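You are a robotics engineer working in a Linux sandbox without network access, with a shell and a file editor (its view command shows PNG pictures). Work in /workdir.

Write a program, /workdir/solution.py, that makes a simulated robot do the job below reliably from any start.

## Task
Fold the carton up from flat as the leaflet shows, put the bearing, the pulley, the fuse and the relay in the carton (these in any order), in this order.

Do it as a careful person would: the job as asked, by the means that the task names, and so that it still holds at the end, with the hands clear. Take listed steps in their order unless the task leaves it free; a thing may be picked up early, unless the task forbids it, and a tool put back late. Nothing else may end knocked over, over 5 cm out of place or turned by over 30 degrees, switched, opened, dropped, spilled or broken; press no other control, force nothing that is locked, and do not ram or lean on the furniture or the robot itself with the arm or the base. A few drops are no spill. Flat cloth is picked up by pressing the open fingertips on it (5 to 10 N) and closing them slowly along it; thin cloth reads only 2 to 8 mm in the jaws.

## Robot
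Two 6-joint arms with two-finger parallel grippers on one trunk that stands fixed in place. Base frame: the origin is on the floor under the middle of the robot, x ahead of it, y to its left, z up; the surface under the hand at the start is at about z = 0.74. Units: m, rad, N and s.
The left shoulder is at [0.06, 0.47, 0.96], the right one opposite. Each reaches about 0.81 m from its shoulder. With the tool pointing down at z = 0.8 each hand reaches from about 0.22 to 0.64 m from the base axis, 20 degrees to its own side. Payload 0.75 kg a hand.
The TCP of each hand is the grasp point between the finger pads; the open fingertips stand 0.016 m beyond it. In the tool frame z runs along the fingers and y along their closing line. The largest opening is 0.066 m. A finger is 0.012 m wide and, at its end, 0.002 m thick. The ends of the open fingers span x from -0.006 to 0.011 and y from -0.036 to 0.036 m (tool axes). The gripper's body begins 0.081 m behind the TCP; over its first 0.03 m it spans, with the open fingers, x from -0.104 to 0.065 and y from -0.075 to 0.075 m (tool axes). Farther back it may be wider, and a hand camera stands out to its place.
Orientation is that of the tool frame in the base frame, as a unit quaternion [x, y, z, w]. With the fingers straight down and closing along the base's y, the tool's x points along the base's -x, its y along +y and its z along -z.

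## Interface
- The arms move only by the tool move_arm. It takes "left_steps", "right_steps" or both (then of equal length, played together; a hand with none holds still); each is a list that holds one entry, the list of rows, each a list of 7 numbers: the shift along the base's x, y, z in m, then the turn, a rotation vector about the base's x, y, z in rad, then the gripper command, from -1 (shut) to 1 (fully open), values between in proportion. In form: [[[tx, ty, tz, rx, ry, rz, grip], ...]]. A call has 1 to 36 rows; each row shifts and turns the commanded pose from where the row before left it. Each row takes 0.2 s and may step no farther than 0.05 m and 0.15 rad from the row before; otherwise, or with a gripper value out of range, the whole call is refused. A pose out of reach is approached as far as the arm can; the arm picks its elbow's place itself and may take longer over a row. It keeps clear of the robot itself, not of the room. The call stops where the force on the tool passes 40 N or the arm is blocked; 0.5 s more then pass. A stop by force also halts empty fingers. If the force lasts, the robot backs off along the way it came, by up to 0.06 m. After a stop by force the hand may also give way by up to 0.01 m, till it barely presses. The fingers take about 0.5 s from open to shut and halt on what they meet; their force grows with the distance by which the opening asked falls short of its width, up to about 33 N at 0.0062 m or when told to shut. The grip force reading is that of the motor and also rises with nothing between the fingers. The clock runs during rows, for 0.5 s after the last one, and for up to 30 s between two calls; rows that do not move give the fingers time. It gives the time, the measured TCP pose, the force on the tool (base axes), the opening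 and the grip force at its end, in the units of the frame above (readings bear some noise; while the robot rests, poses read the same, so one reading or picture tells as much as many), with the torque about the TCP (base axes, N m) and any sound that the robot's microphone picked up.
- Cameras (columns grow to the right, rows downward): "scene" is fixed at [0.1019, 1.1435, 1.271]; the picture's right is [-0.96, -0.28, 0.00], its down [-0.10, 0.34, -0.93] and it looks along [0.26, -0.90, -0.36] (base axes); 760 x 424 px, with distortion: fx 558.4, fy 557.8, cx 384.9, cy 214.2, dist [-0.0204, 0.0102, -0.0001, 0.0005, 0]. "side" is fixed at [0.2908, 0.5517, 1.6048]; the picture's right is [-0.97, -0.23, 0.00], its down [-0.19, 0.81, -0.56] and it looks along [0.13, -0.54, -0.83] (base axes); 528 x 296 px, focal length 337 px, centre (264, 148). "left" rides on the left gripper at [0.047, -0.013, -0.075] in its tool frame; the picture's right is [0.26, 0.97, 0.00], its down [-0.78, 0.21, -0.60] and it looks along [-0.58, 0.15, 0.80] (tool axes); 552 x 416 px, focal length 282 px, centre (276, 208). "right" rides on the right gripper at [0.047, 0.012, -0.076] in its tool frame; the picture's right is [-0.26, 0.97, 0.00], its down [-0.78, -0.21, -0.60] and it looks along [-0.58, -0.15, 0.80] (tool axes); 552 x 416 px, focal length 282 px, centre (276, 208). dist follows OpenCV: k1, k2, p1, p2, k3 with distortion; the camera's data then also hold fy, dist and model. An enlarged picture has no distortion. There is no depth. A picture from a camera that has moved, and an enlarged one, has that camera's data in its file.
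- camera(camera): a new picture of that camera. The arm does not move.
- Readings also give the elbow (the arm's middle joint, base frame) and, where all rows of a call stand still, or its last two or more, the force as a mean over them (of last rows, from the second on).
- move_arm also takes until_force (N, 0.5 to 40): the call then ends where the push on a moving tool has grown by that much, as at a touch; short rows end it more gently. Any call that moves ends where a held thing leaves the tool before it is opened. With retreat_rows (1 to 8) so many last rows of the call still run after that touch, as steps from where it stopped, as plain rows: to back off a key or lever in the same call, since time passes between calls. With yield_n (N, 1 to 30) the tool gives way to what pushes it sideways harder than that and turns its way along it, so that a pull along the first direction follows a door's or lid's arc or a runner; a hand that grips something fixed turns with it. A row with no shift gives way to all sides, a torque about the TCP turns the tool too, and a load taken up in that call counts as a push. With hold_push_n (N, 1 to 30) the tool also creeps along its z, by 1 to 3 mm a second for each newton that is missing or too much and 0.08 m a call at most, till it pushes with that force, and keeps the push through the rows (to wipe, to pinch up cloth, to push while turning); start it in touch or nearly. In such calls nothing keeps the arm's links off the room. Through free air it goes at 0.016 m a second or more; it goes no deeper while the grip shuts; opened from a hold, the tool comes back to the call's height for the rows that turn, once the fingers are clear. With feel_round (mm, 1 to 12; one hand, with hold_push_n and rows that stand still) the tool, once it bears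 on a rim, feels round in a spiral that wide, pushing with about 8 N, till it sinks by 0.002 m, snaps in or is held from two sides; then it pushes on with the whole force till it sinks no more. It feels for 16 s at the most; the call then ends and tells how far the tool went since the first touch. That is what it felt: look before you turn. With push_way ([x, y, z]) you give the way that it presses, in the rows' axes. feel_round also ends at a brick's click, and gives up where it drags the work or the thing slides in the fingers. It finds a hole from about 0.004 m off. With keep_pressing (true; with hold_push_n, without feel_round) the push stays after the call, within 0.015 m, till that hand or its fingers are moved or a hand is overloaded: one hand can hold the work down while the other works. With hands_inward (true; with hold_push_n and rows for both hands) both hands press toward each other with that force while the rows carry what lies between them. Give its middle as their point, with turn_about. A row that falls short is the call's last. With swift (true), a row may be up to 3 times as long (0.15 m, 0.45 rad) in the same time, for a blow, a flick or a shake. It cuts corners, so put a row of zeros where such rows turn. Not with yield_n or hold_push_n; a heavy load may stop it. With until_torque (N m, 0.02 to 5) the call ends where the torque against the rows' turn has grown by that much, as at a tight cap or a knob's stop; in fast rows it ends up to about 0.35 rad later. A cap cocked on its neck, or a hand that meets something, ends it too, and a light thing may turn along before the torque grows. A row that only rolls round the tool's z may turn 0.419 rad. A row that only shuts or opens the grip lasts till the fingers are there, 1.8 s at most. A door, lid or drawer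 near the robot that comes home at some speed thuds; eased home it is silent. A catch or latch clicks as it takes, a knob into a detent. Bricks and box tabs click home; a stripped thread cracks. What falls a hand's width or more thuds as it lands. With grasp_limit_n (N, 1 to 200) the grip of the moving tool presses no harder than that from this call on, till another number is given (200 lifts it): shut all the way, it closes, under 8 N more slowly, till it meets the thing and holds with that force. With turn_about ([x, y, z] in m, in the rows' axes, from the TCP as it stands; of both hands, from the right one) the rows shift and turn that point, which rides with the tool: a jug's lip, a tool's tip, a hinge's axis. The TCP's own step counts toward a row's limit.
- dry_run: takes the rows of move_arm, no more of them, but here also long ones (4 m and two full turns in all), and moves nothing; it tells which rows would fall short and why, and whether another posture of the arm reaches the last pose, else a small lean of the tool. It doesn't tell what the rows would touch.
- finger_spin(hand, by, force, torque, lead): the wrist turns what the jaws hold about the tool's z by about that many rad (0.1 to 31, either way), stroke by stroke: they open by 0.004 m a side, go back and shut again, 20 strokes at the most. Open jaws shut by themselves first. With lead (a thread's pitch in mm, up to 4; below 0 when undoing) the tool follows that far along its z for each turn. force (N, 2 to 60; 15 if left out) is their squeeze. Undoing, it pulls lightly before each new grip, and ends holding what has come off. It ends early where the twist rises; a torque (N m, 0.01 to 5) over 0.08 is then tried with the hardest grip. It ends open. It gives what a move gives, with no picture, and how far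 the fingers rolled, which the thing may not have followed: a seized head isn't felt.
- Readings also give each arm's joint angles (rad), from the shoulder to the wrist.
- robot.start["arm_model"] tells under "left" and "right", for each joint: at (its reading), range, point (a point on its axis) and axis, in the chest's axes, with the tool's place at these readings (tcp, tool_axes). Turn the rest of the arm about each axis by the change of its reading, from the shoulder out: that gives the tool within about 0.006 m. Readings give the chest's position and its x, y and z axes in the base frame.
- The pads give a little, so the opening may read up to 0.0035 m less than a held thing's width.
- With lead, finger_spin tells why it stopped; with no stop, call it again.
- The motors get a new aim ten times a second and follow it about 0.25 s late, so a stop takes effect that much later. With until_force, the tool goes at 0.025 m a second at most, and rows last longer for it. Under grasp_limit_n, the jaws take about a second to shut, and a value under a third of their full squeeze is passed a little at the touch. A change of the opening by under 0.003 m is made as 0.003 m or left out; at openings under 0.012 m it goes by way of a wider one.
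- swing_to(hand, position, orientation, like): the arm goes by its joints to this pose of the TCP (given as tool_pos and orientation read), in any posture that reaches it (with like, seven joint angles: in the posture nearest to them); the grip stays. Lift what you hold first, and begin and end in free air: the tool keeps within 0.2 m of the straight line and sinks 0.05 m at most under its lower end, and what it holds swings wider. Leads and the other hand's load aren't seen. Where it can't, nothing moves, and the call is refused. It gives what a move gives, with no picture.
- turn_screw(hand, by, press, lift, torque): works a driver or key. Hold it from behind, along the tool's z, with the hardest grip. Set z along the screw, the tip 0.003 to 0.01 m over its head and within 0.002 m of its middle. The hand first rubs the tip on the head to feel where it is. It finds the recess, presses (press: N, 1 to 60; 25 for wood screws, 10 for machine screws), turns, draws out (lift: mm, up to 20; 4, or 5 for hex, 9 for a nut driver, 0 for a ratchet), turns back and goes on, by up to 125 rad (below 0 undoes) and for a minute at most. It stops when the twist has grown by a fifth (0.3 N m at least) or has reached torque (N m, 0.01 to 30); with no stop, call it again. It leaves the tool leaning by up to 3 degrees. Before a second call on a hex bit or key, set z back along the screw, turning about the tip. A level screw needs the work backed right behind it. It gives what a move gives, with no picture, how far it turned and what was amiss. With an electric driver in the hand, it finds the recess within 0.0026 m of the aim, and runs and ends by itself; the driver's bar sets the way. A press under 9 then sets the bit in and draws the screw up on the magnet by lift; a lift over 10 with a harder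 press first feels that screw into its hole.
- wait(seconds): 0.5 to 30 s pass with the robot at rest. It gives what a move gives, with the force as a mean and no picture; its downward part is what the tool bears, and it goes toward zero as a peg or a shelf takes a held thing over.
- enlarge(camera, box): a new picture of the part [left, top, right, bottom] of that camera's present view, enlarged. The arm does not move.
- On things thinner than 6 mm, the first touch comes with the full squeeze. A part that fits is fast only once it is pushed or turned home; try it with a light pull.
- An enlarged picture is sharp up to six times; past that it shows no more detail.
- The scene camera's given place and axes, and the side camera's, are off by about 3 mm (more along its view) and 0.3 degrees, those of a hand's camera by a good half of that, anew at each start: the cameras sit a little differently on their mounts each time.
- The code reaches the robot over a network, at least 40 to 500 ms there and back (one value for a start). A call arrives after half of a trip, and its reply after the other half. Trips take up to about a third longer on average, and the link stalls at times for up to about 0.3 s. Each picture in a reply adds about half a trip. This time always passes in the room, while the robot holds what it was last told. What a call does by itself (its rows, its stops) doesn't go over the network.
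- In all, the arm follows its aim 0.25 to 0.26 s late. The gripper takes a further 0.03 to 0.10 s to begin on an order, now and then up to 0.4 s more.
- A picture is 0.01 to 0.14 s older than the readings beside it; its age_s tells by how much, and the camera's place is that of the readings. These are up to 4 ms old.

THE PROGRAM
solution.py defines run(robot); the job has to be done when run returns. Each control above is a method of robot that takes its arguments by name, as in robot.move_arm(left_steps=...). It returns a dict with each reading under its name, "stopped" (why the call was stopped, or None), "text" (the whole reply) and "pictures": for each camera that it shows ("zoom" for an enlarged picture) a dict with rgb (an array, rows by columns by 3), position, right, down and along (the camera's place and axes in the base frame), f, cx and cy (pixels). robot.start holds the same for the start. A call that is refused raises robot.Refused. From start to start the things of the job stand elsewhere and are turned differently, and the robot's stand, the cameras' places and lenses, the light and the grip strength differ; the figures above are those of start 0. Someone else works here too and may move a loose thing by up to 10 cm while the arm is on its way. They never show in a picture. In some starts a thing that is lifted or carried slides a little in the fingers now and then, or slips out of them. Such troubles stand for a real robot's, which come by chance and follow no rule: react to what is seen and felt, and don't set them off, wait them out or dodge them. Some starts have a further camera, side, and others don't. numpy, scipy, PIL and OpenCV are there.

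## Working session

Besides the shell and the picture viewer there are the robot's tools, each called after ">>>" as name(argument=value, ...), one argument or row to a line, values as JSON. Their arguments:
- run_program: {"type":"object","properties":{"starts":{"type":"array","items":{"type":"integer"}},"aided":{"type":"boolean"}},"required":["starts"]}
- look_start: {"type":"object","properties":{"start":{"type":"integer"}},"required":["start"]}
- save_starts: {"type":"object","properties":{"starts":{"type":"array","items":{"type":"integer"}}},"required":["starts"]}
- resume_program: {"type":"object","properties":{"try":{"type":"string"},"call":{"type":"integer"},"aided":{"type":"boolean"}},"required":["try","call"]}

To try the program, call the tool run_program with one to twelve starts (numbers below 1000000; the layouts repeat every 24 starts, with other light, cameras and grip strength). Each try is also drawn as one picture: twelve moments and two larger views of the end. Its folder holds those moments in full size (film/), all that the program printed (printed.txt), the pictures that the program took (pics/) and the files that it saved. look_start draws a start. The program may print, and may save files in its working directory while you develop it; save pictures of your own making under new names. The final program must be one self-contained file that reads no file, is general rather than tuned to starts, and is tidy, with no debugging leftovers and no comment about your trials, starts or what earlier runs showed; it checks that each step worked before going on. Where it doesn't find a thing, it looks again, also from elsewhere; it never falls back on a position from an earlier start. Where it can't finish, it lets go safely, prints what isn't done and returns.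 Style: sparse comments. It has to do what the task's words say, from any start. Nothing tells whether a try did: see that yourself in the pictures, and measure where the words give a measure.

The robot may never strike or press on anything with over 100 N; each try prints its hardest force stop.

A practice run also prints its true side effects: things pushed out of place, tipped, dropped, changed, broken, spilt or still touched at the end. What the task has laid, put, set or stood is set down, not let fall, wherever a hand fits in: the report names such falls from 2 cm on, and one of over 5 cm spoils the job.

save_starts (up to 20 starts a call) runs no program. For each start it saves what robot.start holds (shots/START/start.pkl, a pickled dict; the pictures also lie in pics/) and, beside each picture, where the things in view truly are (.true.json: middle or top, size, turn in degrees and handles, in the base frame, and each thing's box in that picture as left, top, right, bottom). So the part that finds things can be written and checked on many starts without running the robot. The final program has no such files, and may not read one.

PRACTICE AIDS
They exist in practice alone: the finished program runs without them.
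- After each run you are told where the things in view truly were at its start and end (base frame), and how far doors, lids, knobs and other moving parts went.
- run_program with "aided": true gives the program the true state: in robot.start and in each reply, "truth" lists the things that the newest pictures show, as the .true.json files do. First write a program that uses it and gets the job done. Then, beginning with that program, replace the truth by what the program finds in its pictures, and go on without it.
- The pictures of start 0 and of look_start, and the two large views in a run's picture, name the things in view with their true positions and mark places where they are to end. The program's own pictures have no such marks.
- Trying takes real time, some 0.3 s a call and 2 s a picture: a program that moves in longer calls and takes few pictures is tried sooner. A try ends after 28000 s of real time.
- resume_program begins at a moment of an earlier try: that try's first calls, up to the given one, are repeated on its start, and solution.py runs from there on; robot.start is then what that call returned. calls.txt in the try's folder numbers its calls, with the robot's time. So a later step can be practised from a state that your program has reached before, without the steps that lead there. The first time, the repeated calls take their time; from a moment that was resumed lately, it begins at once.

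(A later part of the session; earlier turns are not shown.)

```bash
cd /workdir; cat -n src/e_fold.py
```

```text
     1	
     2	
     3	class Finger:
     4	    """One fingertip, steered in mm and N along the carton's u (counted toward the hand's own end), its v, and up."""
     5	
     6	    def __init__(self, folder, arm, axes, width=0, toward=None):
     7	        self.folder, self.rig, self.carton, self.arm = folder, folder.rig, folder.carton, arm
     8	        self.axes, self.width, self.ground = axes, width, folder.ground[arm]
     9	        self.toward = None if toward is None else self.vector(*toward, 0)
    10	
    11	    def vector(self, u, v, up):
    12	        return self.arm.side * u * self.carton.u + v * self.carton.v + up * Z
    13	
    14	    def point(self, u, v, height):
    15	        return self.carton.point(0, 0, self.ground) + self.vector(u, v, height) / 1000
    16	
    17	    def pose(self, u, v, height, width=None, axes=None):
    18	        self.width, self.axes = self.width if width is None else width, self.axes if axes is None else axes
    19	        return tip_at(self.point(u, v, height), self.axes, self.width / 1000, self.toward)
    20	
    21	    def reach(self, *points):
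    22	        self.rig.travel({self.arm: [self.pose(*point) for point in points]})
    23	
    24	    def go(self, *points, push=NONE, step=20):
    25	        """The holding hand meanwhile pushes back."""
    26	        self.arm.push, holder = self.vector(*push), self.rig.other(self.arm)
    27	        if holder.holding:
    28	            holder.push = -0.6 * self.arm.push * [1, 1, 0]
    29	        self.rig.move({self.arm: [self.pose(*point) for point in points]}, step / 1000)
    30	
    31	    def plant(self, u, v):
    32	        """Stands the tip on the table."""
    33	        self.reach((u, v, 10))
    34	        self.rig.touch_down({self.arm: self.pose(u, v, 0)}, 15)
    35	        self.arm.relax()
    36	        self.ground = self.folder.ground[self.arm] = self.arm.tip(self.toward)[2] - TABLE
    37	
    38	
    39	def polar(radius, degrees):
    40	    return radius * np.array([cos(degrees), sin(degrees)])
    41	
    42	
    43	class Folder:
    44	    """Folds the carton. One hand holds it down while the other works."""
    45	
    46	    def __init__(self, bench):
    47	        self.bench, self.rig, self.carton = bench, bench.rig, bench.carton
    48	        self.ground = dict.fromkeys(self.rig.arms, 0.002)
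    49	
    50	    @property
    51	    def station(self):
    52	        return max(0.39, self.bench.table_edge + 0.085)
    53	
    54	    def press(self, spots, lean):
    55	        """Stands each hand's shut fingers on the card at (u, v), and presses."""
    56	        fingers = {}
    57	        for arm, spot in spots.items():
    58	            for tilt in 0, -4, -8:
    59	                fingers[arm] = Finger(self, arm, sidewise(arm, -Y, lean, tilt))
    60	                if arm.stretch(*fingers[arm].pose(*spot, 0)[:2]) < 0.52:
    61	                    break
    62	        self.rig.travel({arm: [fingers[arm].pose(*spot, 14)] for arm, spot in spots.items()})
    63	        self.rig.touch_down({arm: fingers[arm].pose(*spot, 4) for arm, spot in spots.items()}, 17)
    64	        self.ground.update({arm: arm.tip()[2] - TABLE - THICK for arm in spots})
    65	
    66	    def hold(self, arm, u, v, lean):
    67	        self.press({arm: (u, v)}, lean)
    68	        self.bench.look([self.rig.other(arm)])
    69	        arm.holding = True
    70	
    71	    def shift(self, x, slack=1):
    72	        """Slides the carton by its flat ends to the middle of the table, square to the robot and this far from it."""
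    73	        rig, carton = self.rig, self.carton
    74	        flat = [arm for arm in rig.arms if carton["outer", arm.side] < 15]
    75	        for _ in range(4):
    76	            self.bench.look(rig.arms)
    77	            middle, goal, yaw = carton.point(0, 0, 0), np.array([x, 0, TABLE]), carton["yaw"]
    78	            if not flat or max(abs(middle[0] - x) / 0.008, abs(middle[1]) / 0.015, abs(yaw) / 4) < slack:
    79	                return
    80	            across = {arm: np.clip(1000 * (0.4 - carton.point(arm.side * 0.16, 0, 0)[0]), -45, 45) for arm in flat}
    81	            self.press({arm: (160, across[arm]) if arm in flat else (47, 0) for arm in rig.arms}, 23)
    82	            ways, shares = {}, np.linspace(0, 1, 2 + int(abs(yaw) / 5))[1:]
    83	            for arm in rig.arms:
    84	                (position, axes), spoke = arm.target(), arm.tip() - middle
    85	                shifts = [t * (goal - middle) + turn(np.radians(-t * yaw) * Z) @ spoke - spoke for t in shares]
    86	                ways[arm] = [(position + shift, axes, None) for shift in shifts]
    87	                arm.push = 7 * unit(shifts[-1] - ([NONE] + shifts)[-2])
    88	            rig.move(ways, 0.008)
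    89	            rig.move({arm: [(way[-1][0] + 1.4 * (way[-1][0] - arm.pose()[0]) * [1, 1, 0], None, None)] for arm, way in ways.items()}, 0.004)
    90	            carton.state.update(x=x, y=0, yaw=0)
    91	        raise Setback("the carton does not slide into place")
    92	
    93	    def repeat(self, action, arm, doubt, done, complaint):
    94	        """Acts and looks by turns till it is done."""
    95	        for tries_left in 3, 2, 1, 0:
    96	            self.bench.look([arm], doubt)
    97	            if done():
    98	                return
    99	            if tries_left:
   100	                action()
   101	        raise Setback(complaint)
   102	
   103	    def lift_ear(self, arm, sv):
   104	        """Pushes on the edge of a flat ear, so that friction takes it up."""
   105	        finger, v = Finger(self, arm, endwise(arm, self.carton.u, 14), 66, (1, 0)), sv * 100
   106	        finger.plant(192, v)
   107	        finger.go((186.5, v, 0), (186.5, v, 0), push=(-11, 0, -2))
   108	        for angles in (3, 7, 12, 17, 22), (27, 32, 37, 42):
   109	            finger.go(*[(114.7 + 71.5 * cos(a), v, 71.5 * sin(a)) for a in angles],
   110	                      push=(-11 * cos(angles[1] + 2), 0, -11 * sin(angles[1] + 2)), step=7)
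   111	        finger.go((181, v, 55), (205, v, 40))
   112	
   113	    def pull_wall(self, arm, sv):
   114	        """Takes the lifted ear in the jaws and turns the wall up by it."""
   115	        rig, v = self.rig, sv * 105
   116	        finger = Finger(self, arm, endwise(arm, self.carton.u, 42), 66, (1, 0))
   117	        finger.reach((205, v, 20))
   118	        finger.go((200, v, 5), (166, v, 7))
   119	        rig.move({arm: [(None, None, 0)] * 3})
   120	        if arm.opening < 0.0008:
   121	            raise Setback("the ear is not in the jaws")
   122	        rig.travel({rig.other(arm): [self.bench.look_pose(rig.other(arm))]})
   123	        (position, axes), crease, most = arm.target(), finger.point(0, sv * 77, 1), 45 if sv < 0 else 60
   124	        turns = [turn(np.radians(sv * a) * self.carton.u) for a in [*range(5, most + 1, 5), *np.linspace(most, 0.6 * (most - 14), 4)]]
   125	        rig.move({arm: [(crease + r @ (position - crease), r @ axes, None) for r in turns]})
   126	        position, axes = arm.target()
   127	        rig.move({arm: [(None, None, 0.05)] * 3 + [(position - 0.06 * axes[:, 2] + 0.02 * Z, None, None)]})
   128	
   129	    def on_ear(self, sv, angle, along, up, off=0):
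   130	        """The point beside an ear at this angle, so far along it, up its wall and off its outer face."""
   131	        wall, (out, inward) = self.carton["wall", sv], polar(along, angle) + polar(off, angle - 90)
   132	        return 114.7 + out, sv * (77 + up * cos(wall) - inward * sin(wall)), up * sin(wall) + inward * cos(wall)
   133	
   134	    def flatten_ear(self, arm, sv):
   135	        finger = Finger(self, arm, sidewise(arm, self.carton.u, 15))
   136	        finger.reach(self.on_ear(sv, 40, 56, 14))
   137	        finger.go(*[self.on_ear(sv, angle, 56, 14) for angle in (20, 10, 0, -3)], step=8)
   138	        finger.go(self.on_ear(sv, 30, 56, 14))
   139	
   140	    def overfold_wall(self, arm, sv, u):
   141	        """Gets a finger under the wall and lays it nearly onto the base, as it springs halfway back."""
   142	        start = self.carton["wall", sv]
   143	        finger = Finger(self, arm, sidewise(arm, self.carton.u, 33, sv * 8), 66, (0, sv))
   144	
   145	        def behind(angle):
   146	            if angle <= 80:
   147	                below = np.interp(angle, [min(start, 79), 80], [max(57 * sin(start) - 7, 8), 11])
   148	                return (u, sv * (77 + 57 * cos(angle) + 1.5 * sin(angle) - 0.2 * below), 57 * sin(angle) - below + 3,
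   149	                        np.interp(angle, [min(start, 69), 70], [66, 45]))
   150	            out, up = polar(np.interp(angle, [125, 160], [46, 48]), angle) + polar(2, angle - 90)
   151	            return u, sv * (77 + out), up + 4.5, 45, sidewise(arm, self.carton.u, 33, sv * np.interp(angle, [80, 130], [8, 15]))
   152	
   153	        finger.reach((u, sv * (90 + 57 * cos(start)), behind(start)[2]))
   154	        finger.go(behind(start))
   155	        for angle in 30, 45, 60, 80, 100, 115, 130:
   156	            if angle > start:
   157	                push = 0, -sv * (7 if angle <= 80 else 8 * sin(angle)), 4 * cos(angle)
   158	                finger.go(behind(max(start, angle - 7)), behind(angle), push=push, step=6)
   159	                if angle > 50:
   160	                    arm.strain()
   161	        # From here on the ears are levered back, which takes much more force.
   162	        for angle, force in (140, 10), (147, 17), (153, 19), (157, 20), (160, 20), (163, 20), (166, 20):
   163	            finger.go(behind(angle), push=(3, -sv * 7 * sin(angle), -force), step=2)
   164	            if angle > 155 and norm(arm.force) > 32:
   165	                break
   166	        arm.relax()
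   167	        finger.go((u, sv * 45, 33), (u, sv * 70, 48), (u, sv * 100, 48))
   168	
   169	    def raise_wall(self, sv):
   170	        rig, look, carton, wall, ear = self.rig, self.bench.look, self.carton, ("wall", sv), ("ear", 1, sv)
   171	        right, doubts = [rig.right], (between(wall, 0, 100), between(ear, -45, 45), between(("ear", -1, sv), -45, 10))
   172	        look(rig.arms, *doubts)
   173	        self.shift(max(0.425, self.bench.table_edge + 0.112) if sv < 0 else 0.39)
   174	        if carton[wall] < 9:
   175	            if carton[ear] < 11:
   176	                self.hold(rig.left, 135, sv * 100, 20)
   177	                self.repeat(lambda: self.lift_ear(rig.right, sv), rig.right, between(ear, 0, 45), lambda: carton[ear] >= 11,
   178	                            "the ear slips off the finger")
   179	            self.pull_wall(rig.right, sv)
   180	            look(rig.arms, between(wall, 0, 45), between(ear, 0, 45))
   181	            if carton[wall] < 9:
   182	                raise Setback("the wall did not come up with its ear")
   183	        if carton[wall] < 35 and carton[ear] > 12:
   184	            self.flatten_ear(rig.right, sv)
   185	            look(right, between(wall, 0, 45), between(ear, 0, 45))
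   186	        arm, u, v = (rig.right, -40, 45) if sv < 0 else (rig.left, 80, -35)
   187	        self.hold(rig.other(arm), 38 - u, v, 30)
   188	        self.overfold_wall(arm, sv, u)
   189	        carton.state.update({wall: 84, ear: -33, ("ear", -1, sv): -33})
   190	        look(rig.arms, *doubts)
   191	        if carton[wall] < 76:
   192	            raise Setback("the wall sprang too far back")
   193	
   194	    def push_wall(self, arm, sv, angle):
   195	        """Pushes a standing wall to this angle, from outside if that is past upright."""
   196	        finger, side = Finger(self, arm, sidewise(arm, self.carton.u, 20)), np.sign(angle - 90)
   197	        finger.reach((85, sv * (77 + 29 * side), 43))
   198	        finger.go((85, sv * (77 + 57 * cos(angle) + 8.5 * side), 43), push=(0, -3 * sv * side, 0), step=8)
   199	        finger.go((85, sv * (77 + 23 * side), 43), step=10)
   200	
   201	    def fold_ear(self, arm, sv):
   202	        wall, ear = ("wall", sv), ("ear", arm.side, sv)
   203	        # The ear of a wall that leans in would catch on the flat end.
   204	        if self.carton[wall] > 88:
   205	            self.push_wall(arm, sv, min(78, 78 - 1.7 * (self.carton[wall] - 91)))
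   206	            self.carton.state[wall] = 86
   207	        finger = Finger(self, arm, sidewise(arm, self.carton.u, 15))
   208	        finger.reach(self.on_ear(sv, -57, 52, 33, 12))
   209	        angles = *range(-42, 100, 20), *range(110, 171, 10), 130, 110, 90, 70
   210	        finger.go(*[self.on_ear(sv, angle, 52, 33, 12) for angle in angles], step=15)
   211	        self.carton.state[ear] = 80
   212	
   213	    def fold_ears(self, arm):
   214	        rig, look, carton = self.rig, self.bench.look, self.carton
   215	        doubts = [[{("ear", arm.side, sv): angle} for angle in (-35, -10, 80)] for sv in SIDES]
   216	        look(rig.arms, *doubts, *[between(("wall", sv), 70, 100) for sv in SIDES])
   217	        self.shift(self.station, 2)
   218	        self.hold(rig.other(arm), 47, 0, 23)
   219	        for sv in SIDES:
   220	            if carton["ear", arm.side, sv] < 35:
   221	                self.fold_ear(arm, sv)
   222	        look(rig.arms, *doubts)
   223	        if min(carton["ear", arm.side, sv] for sv in SIDES) < 35:
   224	            raise Setback("an ear still stands out")
   225	        carton.state.update({("ear", arm.side, sv): 80 for sv in SIDES})
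   226	
   227	    def lift_flap(self, arm):
   228	        """Pushes on the edge of a flat end, so that friction takes it up, and curls it."""
   229	        finger = Finger(self, arm, endwise(arm, self.carton.u, 14), 66, (1, 0))
   230	        start = max(self.carton["top", arm.side] + self.carton["inner", arm.side], 0)
   231	
   232	        def edge(angle):
   233	            outer = min(max(angle - start, 0) / 3, 6)
   234	            out, up = polar(61, outer) + polar(np.interp(angle, [44, 60], [59, 54]), outer + angle)
   235	            return 118 + out, 0, up
   236	
   237	        finger.plant(244, 0)
   238	        finger.go(*[edge(max(start - 5, 0))] * 2, push=(-10, 0, -2))
   239	        for angles, force in ((2, 5, 8, 12, 16), 11.5), ((20, 24, 28), 13), ((33, 38, 44), 12):
   240	            push = -force * cos(angles[1] + 3), 0, -force * sin(angles[1] + 3)
   241	            finger.go(*[edge(max(start - 5, angle)) for angle in angles], push=push, step=5)
   242	        finger.go(*map(edge, (50, 56, 64)), push=(-7, 0, -3), step=5)
   243	        finger.go((226, 0, 56), (258, 0, 38))
   244	
   245	    def raise_end(self, arm):
   246	        """Reaches in under the curled end and stands its outer wall up, past the ears."""
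   247	        finger = Finger(self, arm, endwise(arm, self.carton.u, 42), 66, (1, 0))
   248	
   249	        def under(*angles):
   250	            return [(118 + 51 * cos(angle), 0, 51 * sin(angle)) for angle in angles]
   251	
   252	        finger.reach((254, 0, 18))
   253	        finger.go((246, 0, 5), (200, 0, 5), (178, 0, 6), push=(-2, 0, 0), step=12)
   254	        for angles in (12, 20, 30), (42, 55), (68, 80):
   255	            finger.go(*under(*angles), push=(-5 * sin(angles[1]), 0, 4 * cos(angles[1])), step=8)
   256	        finger.go(*under(60, 45, 30), (210, 0, 75))
   257	
   258	    def roll_end(self, arm):
   259	        """One finger rolls the end over; the other then backs it while the tabs are worked into their slots."""
   260	        rig, u = self.rig, self.carton.u
   261	        finger = Finger(self, arm, endwise(arm, u, 40), 66, (-1, 0))
   262	
   263	        def rolled(angle, length, backing):
   264	            inner = np.array([110.7, 57]) - polar(length, angle) + polar(1.5, angle + 90)
   265	            out, down = 123 - inner[0], inner[1] - backing
   266	            return inner[0], 0, inner[1], np.hypot(out, down), endwise(arm, u, np.degrees(np.arctan2(down, out)))
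   267	
   268	        def rock(leans, width, push=NONE):
   269	            arm.push = push
   270	            rig.move({arm: [tip_at(finger.point(110, 0, 16.5), endwise(arm, u, lean), width) for lean in leans]})
   271	
   272	        finger.reach((215, 0, 78))
   273	        finger.go((180, 0, 78), (145, 0, 86), (100, 0, 86), push=(-2, 0, 0), step=12)
   274	        finger.go(rolled(-38, 35, 42), rolled(-20, 34, 38), push=(-2, 0, -1), step=12)
   275	        finger.go(rolled(-5, 34, 36), rolled(10, 34, 34), push=(0, 0, -4), step=12)
   276	        finger.go(rolled(22, 37, 31), rolled(33, 42, 27), push=(0, 0, -5), step=12)
   277	        finger.go(rolled(47, 46, 22), rolled(62, 47, 17), push=(0, 0, -2), step=12)
   278	        for _ in range(4):
   279	            rock((-3, 0, 3, 6, 8, 8), 0)
   280	            if arm.opening < 0.0105:
   281	                break
   282	            rock((3, -3), arm.opening + 0.004)
   283	        for lean in -4, -8, -12, -16, -20:
   284	            heard = rig.clicks
   285	            rock([lean], 0, -4 * Z)
   286	            if heard >= 2:
   287	                break
   288	        rock([lean] * 3, 0.033)
   289	        rock([0], 0.033)
   290	
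   291	    def seat_end(self, arm):
   292	        """Presses on top of the rolled end, which takes the tabs all the way down."""
   293	        finger = Finger(self, arm, sidewise(arm, self.carton.u, -3))
   294	        finger.reach((113, 0, 74))
   295	        self.rig.touch_down({arm: finger.pose(113, 0, 63)}, 24)
   296	        arm.relax()
   297	        finger.go((113, 0, 80))
   298	
   299	    def close_end(self, arm):
   300	        rig, look, carton, shapes = self.rig, self.bench.look, self.carton, end_shapes(arm.side)
   301	        outer, top, inner = shapes[0]
   302	        look(rig.arms, shapes)
   303	        stood = carton[outer] > 80
   304	        if not stood or rig.clicks < 2:
   305	            self.shift(self.station, 2.5)
   306	            self.hold(rig.other(arm), 47, 0, 23)
   307	            self.repeat(lambda: self.lift_flap(arm), arm, shapes, lambda: carton[outer] + carton[top] + carton[inner] > 11,
   308	                        "the end slips off the finger")
   309	            self.repeat(lambda: self.raise_end(arm), arm, shapes, lambda: carton[outer] > 25, "the end wall stays down")
   310	            if carton["outer", -arm.side] < 80:
   311	                for sv in SIDES:
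   312	                    self.push_wall(arm, sv, 100)
   313	            self.roll_end(arm)
   314	            look(rig.arms, shapes)
   315	            if carton[outer] < 80:
   316	                raise Setback("the end sprang open")
   317	        carton.state.update(shapes[-1])
   318	        self.seat_end(arm)
   319	        if rig.clicks < 2 and not stood:
   320	            raise Setback("the tabs did not click home")
   321	        rig.clicks = 0
   322	
   323	    def steps(self):
   324	        return ([(f"raise the {name} wall", self.raise_wall, sv) for sv, name in zip(SIDES, ("front", "back"))]
   325	                + [(f"fold the {arm.name} ears in", self.fold_ears, arm) for arm in self.rig.arms]
   326	                + [(f"roll the {arm.name} end over", self.close_end, arm) for arm in self.rig.arms])
```

```bash
cd /workdir; cat src/f_parts.py; cat mk.sh x4.py dev0.py ow.sh mkr.py mid.py
```

```text
class Packer:
    """Finds the parts, keeps them out of the way of the folding, and sets them in the carton."""

    SLOTS = {"bearing": (-0.053, -0.033), "pulley": (-0.053, 0.033), "relay": (0.002, 0), "fuse": (0.057, 0)}
    SIGHTS = [(0.3, 0.36), (0.44, 0.44), (0.58, 0.3)], [(0.22, 0.3), (0.4, 0.22), (0.36, 0.56), (0.56, 0.5), (0.68, 0.28)]

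    def __init__(self, bench):
        self.bench, self.rig, self.carton = bench, bench.rig, bench.carton
        self.parts, self.table = parts(), np.zeros(GRID.shape[:2], bool)

    def nearer(self, point):
        return self.rig.left if point[1] > 0 else self.rig.right

    def views(self, points, distance):
        self.rig.travel({arm: [aimed_at(point, facing(arm.away(point), np.interp(arm.span(point), [0.4, 0.7], [0, 32])), distance)]
                         for arm, point in points.items()})
        return [self.rig.view(arm) for arm in points]

    def glance(self, points, distance):
        """What each hand's camera shows around its point: a list of (part, score, place, yaw)."""
        finds = []
        for view in self.views(points, distance):
            self.table |= (view.kind_at(GRID) < 0) & view.near()
            finds += [(part, *fit) for part, fit in spot_parts(view, self.parts).items()]
        return finds

    def survey(self, sights):
        finds = [find for x, y in sights
                 for find in self.glance({arm: np.array([x, -arm.side * y, TABLE]) for arm in self.rig.arms}, 0.3)]
        return sorted(finds, key=lambda find: -find[1])

    def confirm(self, part, place):
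        """Looks from close by, where one part is not taken for another."""
        arm = self.nearer(place)
        self.bench.clear_for(arm)
        for _ in range(3):
            finds = [find for find in self.glance({arm: place}, 0.21) if find[0] is part]
            if not finds:
                return False
            if norm(finds[0][2] - place) < 0.025:
                part.place, part.yaw = finds[0][2:]
                return True
            place = finds[0][2]
        return False

    def locate(self, part):
        if part.place is not None and self.confirm(part, part.place):
            return
        for sights in self.SIGHTS:
            for place in [find[2] for find in self.survey(sights) if find[0] is part][:3]:
                if self.confirm(part, place):
                    return
        raise Setback(f"the {part.name} is not to be seen")

    def explore(self):
        for part, _, place, yaw in reversed(self.survey(self.SIGHTS[0])):
            part.place, part.yaw = place, yaw
        cover = self.table.sum(1)
        self.bench.table_edge = GRID[np.argmax(cover > 0.25 * cover.max()), 0, 0]

    @staticmethod
    def upright(arm, point, heading, give=0):
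        """Tool axes that close across the heading and lean no more than it takes to reach the point; and that lean.
        The heading turns toward the lean by `give` times as much, which keeps the fingers level."""
        away, shy = arm.away(point), np.interp(point[0], [0.2, 0.28], [25, 0])
        across = np.degrees(np.arctan2(np.cross(heading, away)[2], heading @ away))
        for lean in range(0, 45, 2):
            axes = facing(turn(np.radians(np.clip(across, -give * lean, give * lean)) * Z) @ heading, 0)
            axes = turn(np.radians(lean) * np.cross(away, Z) + np.radians(shy) * Y) @ axes
            if arm.stretch(point + 0.016 * Z, axes) < np.interp(lean, [8, 24], [0.575, 0.592]):
                break
        return axes, lean + shy

    def grip(self, part):
        """The arm for the part, its pose around it, and how far it leans there."""
        arm = self.nearer(part.place)
        away, along = arm.away(part.place), np.array([cos(part.yaw), sin(part.yaw), 0])
        axes, lean = self.upright(arm, part.place, away if part.round else np.sign(along @ away) * along, 0.9)
        height = 0.007 + OPEN / 2 * abs(axes[2, 1])
        return arm, tip_at(part.place + 0.014 * Z + axes[:, 2] * (height - 0.014) / axes[2, 2], axes, OPEN), lean

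    def pick(self, part):
        rig, (arm, (position, axes, _), _) = self.rig, self.grip(part)
        rig.travel({arm: [(position - 0.045 * axes[:, 2], axes, OPEN)]})
        rig.move({arm: [(position, None, None), STAY]}, 0.012)
        rig.move({arm: [(None, None, 0)] * 5})
        if not 0.02 < arm.opening < OPEN - 0.004:
            raise Setback(f"the jaws missed the {part.name}")
        return arm, position, axes

    def set_down(self, arm, part, position, axes, height):
        """Carries the part at this height of the TCP, lowers it till it stands, and lets go."""
        rig, level = self.rig, TABLE + height
        try:
            rig.move({arm: [(np.r_[arm.target()[0][:2], level], None, None)]}, 0.02, carrying=True)
            rig.move({arm: [(np.r_[position[:2], level], axes, None), STAY]}, 0.03, free=True, carrying=True)
            rig.move({arm: [(position + 0.012 * Z, None, None)]}, 0.015, carrying=True)
            if arm.opening < 0.02:
                raise Setback(f"the {part.name} slipped out")
            rig.touch_down({arm: (position + 0.008 * Z, None, None)}, 14)
        finally:
            part.place = np.r_[arm.tip()[:2], TABLE]
        arm.relax()
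        rig.move({arm: [(None, None, min(arm.opening + 0.011, OPEN))] * 4})
        rig.move({arm: [(np.r_[arm.target()[0][:2], level], None, None)]}, 0.02)

    def take_to(self, part, goal, height):
        """Picks the part up and sets it down where goal(arm, position, axes) says; failing that, where it was."""
        arm, position, axes = self.pick(part)
        try:
            self.set_down(arm, part, *goal(arm, position, axes), height)
        except Setback:
            if arm.width == 0 and arm.opening > 0.02:
                arm.relax()
                self.set_down(arm, part, position, axes, height)
            raise

    def parking_place(self, part):
        arm, x, y = self.nearer(part.place), GRID[..., 0], GRID[..., 1]
        span = np.linalg.norm((GRID - arm.points[1])[..., :2], axis=-1)
        handy = (-arm.side * y > 0.42) & (x > 0.31) & (span < 0.53)
        for room in 0.065, 0.05, 0.04:
            free = GRID[handy & (around(self.table, room) > 0.96) & (self.gap(part) > room + 0.05)]
            if len(free):
                return free[np.linalg.norm(free - part.place, axis=1).argmin()]
        raise Setback(f"there is no room for the {part.name}")

    def park(self, part):
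        shift = self.parking_place(part) - part.place
        self.take_to(part, lambda arm, position, axes: (position + shift, axes), 0.07)

    def move_aside(self, part):
        for _ in range(3):
            self.locate(part)
            if abs(part.place[1]) > 0.37 or part.place[0] > max(0.61, self.bench.table_edge + 0.31):
                return
            self.park(part)
        raise Setback(f"the {part.name} is still in the way")

    def gap(self, part):
        """Distance of each cell of GRID from the other parts."""
        places = [other.place for other in self.parts if other is not part and other.place is not None]
        return np.min([np.linalg.norm(GRID - place, axis=-1) for place in places or [NONE]], 0)

    def lies_inside(self, part):
        """Looks into the carton, if that is where the part was let go. Only its top keeps its colour there."""
        if part.place is None or norm(part.place - self.carton.point(0, 0, 0)) > 0.16:
            return False
        for arm in self.nearer(part.place), self.rig.other(self.nearer(part.place)):
            self.bench.clear_for(arm)
            view, = self.views({arm: self.carton.point(arm.side * 0.02, 0, 0)}, 0.24)
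            top = view.sample(colours(view)[part.colour], view.project(GRID + (part.body[:, 2].max() - 0.002) * Z)) > 0.3
            share = around(top, 0.02) * (self.carton.holds(GRID) & (self.gap(part) > 0.038))
            if share.max() > 0.5:
                part.place = GRID[np.unravel_index(share.argmax(), share.shape)]
                return True
        return False

    def pack(self, part):
        def slot(arm, position, axes):
            self.bench.look([self.rig.other(arm)])
            point = self.carton.point(*self.SLOTS[part.name], 0.01)
            axes = self.upright(arm, point, self.carton.v)[0]
            return tip_at(point, axes, 0)[:2]

        for _ in range(4):
            if self.lies_inside(part):
                return
            self.locate(part)
            if self.carton.holds(part.place):
                return
            if self.grip(part)[2] > 8:
                self.park(part)
            else:
                self.take_to(part, slot, 0.1)
        raise Setback(f"the {part.name} is still outside")
#!/bin/bash
cd /workdir; cat src/[a-z]_*.py dev0.py $1 > solution.py; python3 -m py_compile solution.py
_run=run
def run(robot):
    VERBOSE[0]=2
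    wrap(Bench,'find_blank',before=lambda *a:CALLS.__setitem__(0,CALLS[0]+1))
    try: _run(robot)
    finally: save(robot)


# ---- dev shim
import pickle,time,sys
LOG=open('log.txt','w'); RECS=[]; TRACE=[]; KNOWN={}; CALLS=[0]; VERBOSE=[1]; STATES={}
def log(*a):
    print(*[np.round(x,4).tolist() if isinstance(x,(np.ndarray,list,tuple,float,np.floating)) else x for x in a],file=LOG,flush=True)
_print=print
def print(*a,**k):
    if 'file' not in k: _print('PRINT',*a,file=LOG,flush=True)
    _print(*a,**k)
def mm(x): return np.round(np.asarray(x)*1000).astype(int).tolist()
def angles():
    T=KNOWN; flip='carton' in T and abs(T['carton']['yaw']-90)<60; tr=str.maketrans('lrfb','rlbf') if flip else {}
    return ' '.join(f"{n}={a:.0f}" for n,a in sorted((''.join(w[0] for w in n.split()[1:]).translate(tr),t['now']) for n,t in T.items() if 'now' in t) if abs(a)>2.5)
def tpose():
    t=KNOWN.get('carton'); return f"c={mm(t['centre'][:2])} {t['yaw']%180-90:.0f}"+(f" tilt{t['tilt']}" if t['tilt'] else '') if t else ''
def short(k): return 'xlr'[0]*0+(k if isinstance(k,str) else {'wall':lambda:'xbf'[k[1]]+'w','ear':lambda:'xrl'[k[1]]+'xbf'[k[2]]+'e'}.get(k[0],lambda:'xrl'[k[1]]+{'outer':'ow','top':'wt','inner':'iw'}[k[0]])())
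_take=Rig.take
def take(s,r):
    CALLS[0]+=1; KNOWN.update({t['name']:t for t in r.get('truth',[])}); s.last=r; _take(s,r)
    if r['stopped']: log('STOP',CALLS[0],r['stopped'])
    ex=[l for l in r['text'].split('\n') if l.startswith('heard')]
    if ex: log('  TXT',CALLS[0],*ex)
    for a in s.arms: TRACE.append((a.name,r['t'],a.command,a.aim.copy(),a.q.copy(),a.heading.copy(),a.bias.copy(),np.array(a.push),np.r_[a.force,r[a.name+'_wrist_torque']],CALLS[0],a.opening))
    return r
Rig.take=take
def view(s,arm):
    r=s.robot.camera(camera=arm.name); CALLS[0]+=1; KNOWN.update({t['name']:t for t in r.get('truth',[])}); v=View(r['pictures'][arm.name],arm)
    RECS.append(dict(n=CALLS[0],h=arm.name,pic=v.picture,q=arm.q.copy(),reading=arm.reading,off=arm.offset.copy(),mount=arm.mount.copy(),truth=dict(KNOWN),opening=arm.opening,state=dict(B[0].carton.state))); return v
Rig.view=view
B=[None]; P=[None]
def wrap(cls,name,after=None,before=None):
    f=getattr(cls,name)
    def g(s,*a,**k):
        if before: before(s,*a,**k)
        r=f(s,*a,**k)
        if after: after(s,r,*a,**k)
        return r
    setattr(cls,name,g)
def nm(a): return [getattr(x,'name',x) for x in a]
def at(f):
    p=f.carton.local(f.arm.tip(f.toward))*1000; return np.round([p[0]*f.arm.side,p[1],p[2]-f.ground*1000]).astype(int).tolist()
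def fgo(f,r,*pts,**k):
    if VERBOSE[0]>1: h=f.rig.other(f.arm); h=h if h.holding else None; log('   ',np.round(pts[-1][:3]).astype(int).tolist(),'at',at(f),'w%.0f'%(f.arm.opening*1e3),f.arm.force.round().astype(int).tolist(),int(norm(h.force)) if h else '',angles())
wrap(Finger,'go',fgo)
wrap(Finger,'plant',lambda f,r,*a:log('  plant',at(f),'ground %.1f'%(f.ground*1e3),'F',int(norm(f.arm.force))))
wrap(Folder,'press',lambda s,r,spots,lean:log('  press',*[f"{a.name[0]} z{(a.tip()[2]-TABLE)*1e3:.1f} F{a.force.round().astype(int).tolist()} r{a.stretch(*a.pose()):.2f}" for a in spots]))
for n in 'lift_ear','pull_wall','flatten_ear','overfold_wall','fold_ear','push_wall','lift_flap','raise_end','roll_end','seat_end':
    wrap(Folder,n,lambda s,r,*a,n=n:log(CALLS[0],n,*nm(a),'' if r is None else r,'|',angles()))
_refine=Carton.refine; SHARE=[0,0,None]
def refine(s,*a):
    r=_refine(s,*a); SHARE[:]=r[2],sum(len(m[0]) for m in r[1]),r[0]; return r
Carton.refine=refine
def looked(b,r,arms,*doubts):
    c=b.carton; creases=[k for d in doubts for k in d[0]]; RECS[-1]['doubts']=doubts; RECS[-1]['narms']=len(arms)
    log(CALLS[0],'look',''.join(a.name[0] for a in arms),mm([c['x'],c['y']]),'%.1f z%.1f q%.2f n%d'%(c['yaw'],SHARE[2]['z']*1e3,*SHARE[:2]),*['%s=%.0f'%(short(k),c[k]) for k in creases],'|',tpose(),angles(True) if creases else '')
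wrap(Bench,'look',looked)
def snap(b,what,*a,**k):
    log('==',CALLS[0],what); STATES[CALLS[0]]=dict(state=dict(b.carton.state),edge=b.table_edge,arms=[dict(offset=a.offset,mount=a.mount,bias=a.bias.copy(),command=a.command,aim=a.aim.copy(),heading=a.heading.copy(),width=a.width) for a in b.rig.arms],parts=[(p.place,p.yaw) for p in P[0].parts] if P[0] else [],table=np.packbits(P[0].table).tobytes() if P[0] else None)
wrap(Bench,'insist',before=snap)
_init=Bench.__init__
def init(s,robot): _init(s,robot); B[0]=s; KNOWN.update({t['name']:t for t in robot.start.get('truth',[])})
Bench.__init__=init
_cal=calibrate
def calibrate(*a):
    r=_cal(*a)
    if len(r)>7 or VERBOSE[0]>1: log('cal',r.round(1))
    return r
def save(robot):
    pickle.dump(dict(start=robot.start,recs=RECS,trace=TRACE,states=STATES),open('recs.pkl','wb'))
_move=Rig.move
def rmove(s,ways,*a,**k):
    _move(s,ways,*a,**k)
    if VERBOSE[0] and sys._getframe(1).f_code.co_name=='rock':
        a=list(ways)[0]; c=B[0].carton; p=c.local(a.tip())*1000; z=a.pose()[1][:,2]
        log('    rock',[round(p[0]*a.side),round(p[2])],'lean %.0f w%.1f'%(np.degrees(np.arcsin(-a.side*z@c.u)),a.opening*1e3),a.force.round().astype(int).tolist(),angles())
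Rig.move=rmove
_angles=angles; LASTA=[set()]
def angles(full=False):
    now=_angles().split(); 
    if full: LASTA[0]=set(now); return ' '.join(now)
    gone=[n+'=0' for n in {x.split('=')[0] for x in LASTA[0]}-{x.split('=')[0] for x in now}]
    out=[x for x in now if x not in LASTA[0]]+gone; LASTA[0]=set(now); return ' '.join(out)

wrap(Packer,'__init__',lambda s,r,*a:P.__setitem__(0,s))
def tp(n):
    t=KNOWN.get(n); return f"{mm(t['centre'])} {t['yaw']%180:.0f}"+(f" tilt{t['tilt']}" if t.get('tilt') else '') if t else ''
wrap(Packer,'confirm',lambda s,r,p,pl:log(CALLS[0],'confirm',p.name,*([mm(p.place[:2]),int(p.yaw%180)] if r else ['NO',mm(pl[:2])]),'|',tp(p.name)))
wrap(Packer,'survey',lambda s,r,si:log(CALLS[0],'survey',*[f"{p.name[0]}{sc:.2f}{(pl[:2]*100).round().astype(int).tolist()}" for p,sc,pl,y in r]))
wrap(Packer,'explore',lambda s,r:log('edge',s.bench.table_edge))
wrap(Packer,'pick',lambda s,r,p:log(CALLS[0],'pick',p.name,'tip',mm(r[0].tip()-TABLE*Z),'lean %.0f w%.1f'%(np.degrees(np.arccos(-r[2][2,2])),r[0].opening*1e3),r[0].force.round().astype(int).tolist()))
def sd(s,r,*a,**k):
    if sys._getframe(3).f_code.co_name=='set_down':
        for arm in a[0]: log(CALLS[0],'down',mm(arm.tip()-TABLE*Z),'local',mm(B[0].carton.local(arm.tip())[:2]),'w%.1f'%(arm.opening*1e3),arm.force.round().astype(int).tolist())
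wrap(Rig,'touch_down',sd)

wrap(Packer,'lies_inside',lambda s,r,p:log(CALLS[0],'inside',p.name,mm(p.place[:2]),'|',tp(p.name)) if r else None)
def sd2(s,r,*a,**k):
    if sys._getframe(2).f_code.co_name=='seat_end':
        for arm in a[0]: log('  seat',mm(B[0].carton.local(arm.tip())),arm.force.round().astype(int).tolist(),angles())
wrap(Rig,'touch_down',sd2)
#!/bin/bash
for d in /workdir/runs/$1*; do echo -n "$(basename $d): "; sed 's/, / /g' $d/log.txt | awk '/^    \[(-40|80) /{ if (match($0,/[fb]w=[0-9]+/)) {a=substr($0,RSTART+3,RLENGTH-3)+0} else a=last; last=a; h=$7; sub(/\]/,"",h); fz=$11; sub(/\]/,"",fz); if (a>=145) printf "%d(h%s F%s) ",a,h,fz; else if ($2 ~ /100/ && $3 ~ /48/) printf "-> %d | ",a }'; echo; done
# usage: mkr.py RUN stepcall body.py  -> builds solution.py that restores the bench; prints the call to resume at
import sys,glob,pickle,numpy as np,subprocess,re
run,call,body=sys.argv[1],int(sys.argv[2]),sys.argv[3]
d=sorted(glob.glob(f'runs/{run}*'))[0]; D=pickle.load(open(d+'/recs.pkl','rb')); S=D['states'][call]
import zlib
if S.get('table'): S['table']=zlib.compress(S['table'])
def plain(x):
    if isinstance(x,dict): return {k:plain(v) for k,v in x.items()}
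    if isinstance(x,(list,tuple)): return [plain(v) for v in x]
    if isinstance(x,np.ndarray): return x.tolist()
    if isinstance(x,np.generic): return x.item()
    return x
open('x_r.py','w').write(f'''
SAVED={plain(S)!r}
def restore(robot):
    b=Bench(robot); b.carton.state=dict(SAVED['state']); b.table_edge=SAVED['edge']
    for a,s in zip(b.rig.arms,SAVED['arms']):
        a.offset,a.mount,a.bias=(np.array(s[k]) for k in ('offset','mount','bias'))
        if 'command' in s: a.command=tuple(map(np.array,s['command'])); a.aim=np.array(s['aim']); a.heading=np.array(s['heading']); a.width=s['width']
    k=Packer(b)
    for p,(place,yaw,*_) in zip(k.parts,SAVED['parts']): p.place,p.yaw=(None if place is None else np.array(place)),yaw
    if SAVED.get('table'):
        import zlib; k.table=np.unpackbits(np.frombuffer(zlib.decompress(SAVED['table']),np.uint8))[:k.table.size].reshape(k.table.shape)>0
    return b,k
'''+open(body).read())
subprocess.run(['./mk.sh','x_r.py'])
L=open(d+'/calls.txt').read().split('\n'); print(d); print('\n'.join(l[:90] for l in L if re.match(r'\s*(\d+)',l) and abs(int(re.match(r'\s*(\d+)',l).group(1))-call)<4))
# usage: mid.py RUN stepcall call body.py : like mkr, but the arms' commands are those after `call`
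import sys,glob,pickle,numpy as np,subprocess
run,step,call,body=sys.argv[1],sys.argv[2],int(sys.argv[3]),sys.argv[4]
D=pickle.load(open(sorted(glob.glob(f'runs/{run}*'))[0]+'/recs.pkl','rb'))
T={t[0]:dict(command=[t[2][0].tolist(),t[2][1].tolist()],aim=t[3].tolist(),heading=t[5].tolist(),bias=t[6].tolist(),width=float(t[10])) for t in D['trace'] if t[9]==call}
S={k:float(v) for k,v in [r for r in D['recs'] if r['n']<call][-1]['state'].items()}
open('y_m.py','w').write(f'''
def restore_mid(robot):
    b,k=restore(robot); b.carton.state={S!r}
    for a in b.rig.arms:
        s={T!r}[a.name]; a.command=tuple(map(np.array,s['command'])); a.aim,a.heading,a.bias=(np.array(s[x]) for x in ('aim','heading','bias')); a.width=s['width']
    return b,k
'''+open(body).read())
subprocess.run(['python3','mkr.py',run,step,'y_m.py'],stdout=subprocess.DEVNULL)
```

```bash
cd /workdir; ./ow.sh 054; ./ow.sh 055; ./ow.sh 058; ./ow.sh 061; ls runs | tail -30; grep -n "overfold" -B14 runs/061_start13/log.txt | head -80
```

```text
054_start19: 148(h26 F24) 160(h19 F22) 161(h18 F28) 149(h27 F26) 159(h20 F28) -> 84 | 
055_start0: 147(h23 F26) 161(h15 F25) 150(h26 F22) 159(h20 F22) -> 86 | 
055_start15: 147(h23 F26) 155(h19 F25) 161(h16 F26) -> 86 | 150(h25 F26) 158(h20 F27) -> 84 | 
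055_start21: 145(h24 F24) 152(h21 F27) 161(h16 F28) -> 85 | 149(h25 F22) 159(h19 F22) -> 84 | 
055_start3: 147(h23 F22) 160(h16 F22) 161(h15 F26) -> 88 | 152(h25 F21) 159(h20 F24) -> 87 | 
055_start5: 147(h24 F26) 157(h19 F25) 161(h17 F26) -> 87 | 150(h26 F21) 159(h20 F24) -> 85 | 
055_start8: 147(h24 F24) 154(h20 F25) 161(h16 F27) -> 85 | 150(h25 F24) 159(h19 F25) -> 84 | 
058_start1: 147(h27 F24) 158(h20 F23) 161(h18 F30) -> 88 | 147(h28 F24) 159(h20 F23) -> 86 | 
058_start10: 147(h28 F26) 157(h22 F24) 148(h30 F26) 160(h21 F24) -> 83 | 
058_start2: 149(h27 F25) 161(h19 F25) 150(h26 F20) 160(h20 F22) -> 88 | 
058_start6: 146(h26 F24) 148(h28 F27) 160(h20 F29) -> 85 | 
058_start7: 146(h25 F24) 157(h18 F24) 161(h16 F28) -> 86 | 149(h27 F23) 159(h19 F24) -> 84 | 
058_start9: 146(h27 F23) 157(h21 F22) 161(h18 F30) -> 88 | 148(h28 F26) 160(h20 F25) -> 86 | 
061_start11: 145(h25 F21) 149(h23 F26) 159(h17 F22) 160(h17 F26) 161(h16 F31) -> 92 | 147(h30 F14) 151(h27 F29) 160(h21 F27) 160(h20 F29) 160(h20 F31) -> 93 | 
061_start12: 148(h21 F28) 154(h18 F28) 160(h15 F27) 161(h15 F30) -> 90 | 146(h29 F12) 150(h26 F27) 159(h20 F24) 160(h20 F28) 160(h19 F30) -> 92 | 
061_start13: 147(h25 F22) 152(h22 F24) 160(h17 F23) 161(h17 F27) 161(h16 F33) 161(h51 F-4) 156(h16 F14) 160(h13 F21) 161(h13 F27) -> 94 | 148(h27 F23) 159(h20 F22) 159(h20 F24) 159(h20 F26) 159(h20 F29) -> 93 | 
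061_start14: 146(h26 F23) 151(h23 F26) 160(h18 F25) 161(h17 F29) -> 89 | 147(h28 F24) 153(h25 F24) 159(h20 F23) 160(h20 F26) 160(h20 F30) -> 91 | 
061_start16: 147(h26 F23) 154(h22 F22) 160(h18 F24) 161(h17 F27) 162(h17 F34) -> 93 | 149(h27 F28) 159(h19 F23) 160(h19 F28) 160(h19 F29) -> 92 | 
061_start6: 145(h25 F20) 149(h23 F26) 159(h17 F25) 161(h16 F28) 161(h16 F31) -> 91 | 145(h30 F11) 149(h27 F26) 159(h20 F23) 160(h20 F26) 160(h20 F30) -> 91 | 
052_start0
052_start15
052_start19
052_start21
052_start3
052_start5
053_start5
054_start19
055_start0
055_start15
055_start21
055_start3
055_start5
055_start8
056_start19
057_start5
058_start1
058_start10
058_start2
058_start6
058_start7
058_start9
059_start1
060_start1
061_start11
061_start12
061_start13
061_start14
061_start16
061_start6
67-136 look lr [435, -4] 2.4 z0.9 q0.97 n477 | c=[436, -8] 2 
68-  press l z4.5 F[-9, 7, 18] r0.41 r z3.2 F[-7, -5, 18] r0.41
69-143 look lr [429, 1] 0.6 z1.0 q0.96 n480 | c=[430, -3] 0 
70-  press l z5.2 F[-4, 5, 18] r0.50
71-148 look r [433, -3] 0.4 z0.8 q0.98 n223 | c=[433, -7] 0 
72-    [-40, -77, 51] at [-40, -78, 51] w45 [9, 10, -4] 18 
73-    [-40, -71, 50] at [-31, -53, 51] w45 [-8, -9, 3] 17 fw=116
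74-    [-40, -59, 47] at [-32, -48, 47] w45 [-8, -9, 4] 17 fw=123
75-    [-40, -49, 41] at [-38, -49, 39] w45 [-7, -9, 5] 17 fw=127
76-    [-40, -42, 36] at [-35, -49, 22] w45 [-6, -7, 7] 18 fw=144 lfe=-40
77-    [-40, -38, 32] at [-34, -47, 16] w44 [-6, -6, 14] 17 fw=156 lfe=-63 rfe=-63
78-    [-40, -35, 28] at [-34, -46, 13] w45 [-9, -11, 21] 16 fw=160 lfe=-75 rfe=-75
79-    [-40, -34, 25] at [-34, -46, 13] w45 [-11, -14, 27] 16 fw=161 lfe=-77 rfe=-77
80-    [-40, -100, 48] at [-40, -100, 48] w45 [6, 11, -6] 22 fw=94 lfe=-42 rfe=-42
81:158 overfold_wall right -1 -40  | 
--
109-    [80, 116, 32] at [80, 115, 34] w56 [17, -7, -7] 15 bw=49
110-    [80, 105, 41] at [80, 103, 43] w50 [18, -7, -6] 15 bw=64
111-    [80, 86, 48] at [81, 86, 49] w46 [16, -6, -4] 15 bw=82
112-    [80, 71, 50] at [81, 70, 49] w46 [11, -2, -4] 20 bw=100 rbe=9
113-    [80, 59, 47] at [82, 62, 47] w46 [13, -5, -4] 23 bw=111 rbe=8
114-    [80, 49, 41] at [81, 48, 39] w45 [5, 1, 5] 16 bw=130 rbe=0
115-    [80, 42, 36] at [81, 45, 35] w46 [15, -10, 2] 17 bw=137 fw=93 lbe=-4 rbe=-3
116-    [80, 38, 32] at [82, 42, 32] w46 [12, -8, 8] 15 bw=142 lbe=-14 rbe=-16
117-    [80, 35, 28] at [82, 40, 27] w45 [2, -1, 23] 13 bw=148 lbe=-29 rbe=-30
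118-    [80, 34, 25] at [82, 36, 20] w45 [8, -4, 22] 14 bw=159 lbe=-65 rbe=-70
119-    [80, 33, 23] at [82, 36, 20] w44 [6, -4, 24] 15 rbe=-71
120-    [80, 32, 20] at [82, 36, 20] w44 [5, -1, 26] 15 rbe=-72
121-    [80, 31, 18] at [82, 36, 20] w44 [0, 0, 29] 14 
122-    [80, 100, 48] at [80, 99, 47] w45 [-12, 8, 2] 15 bw=93 lbe=-34
123:219 overfold_wall left 1 80  | 
```

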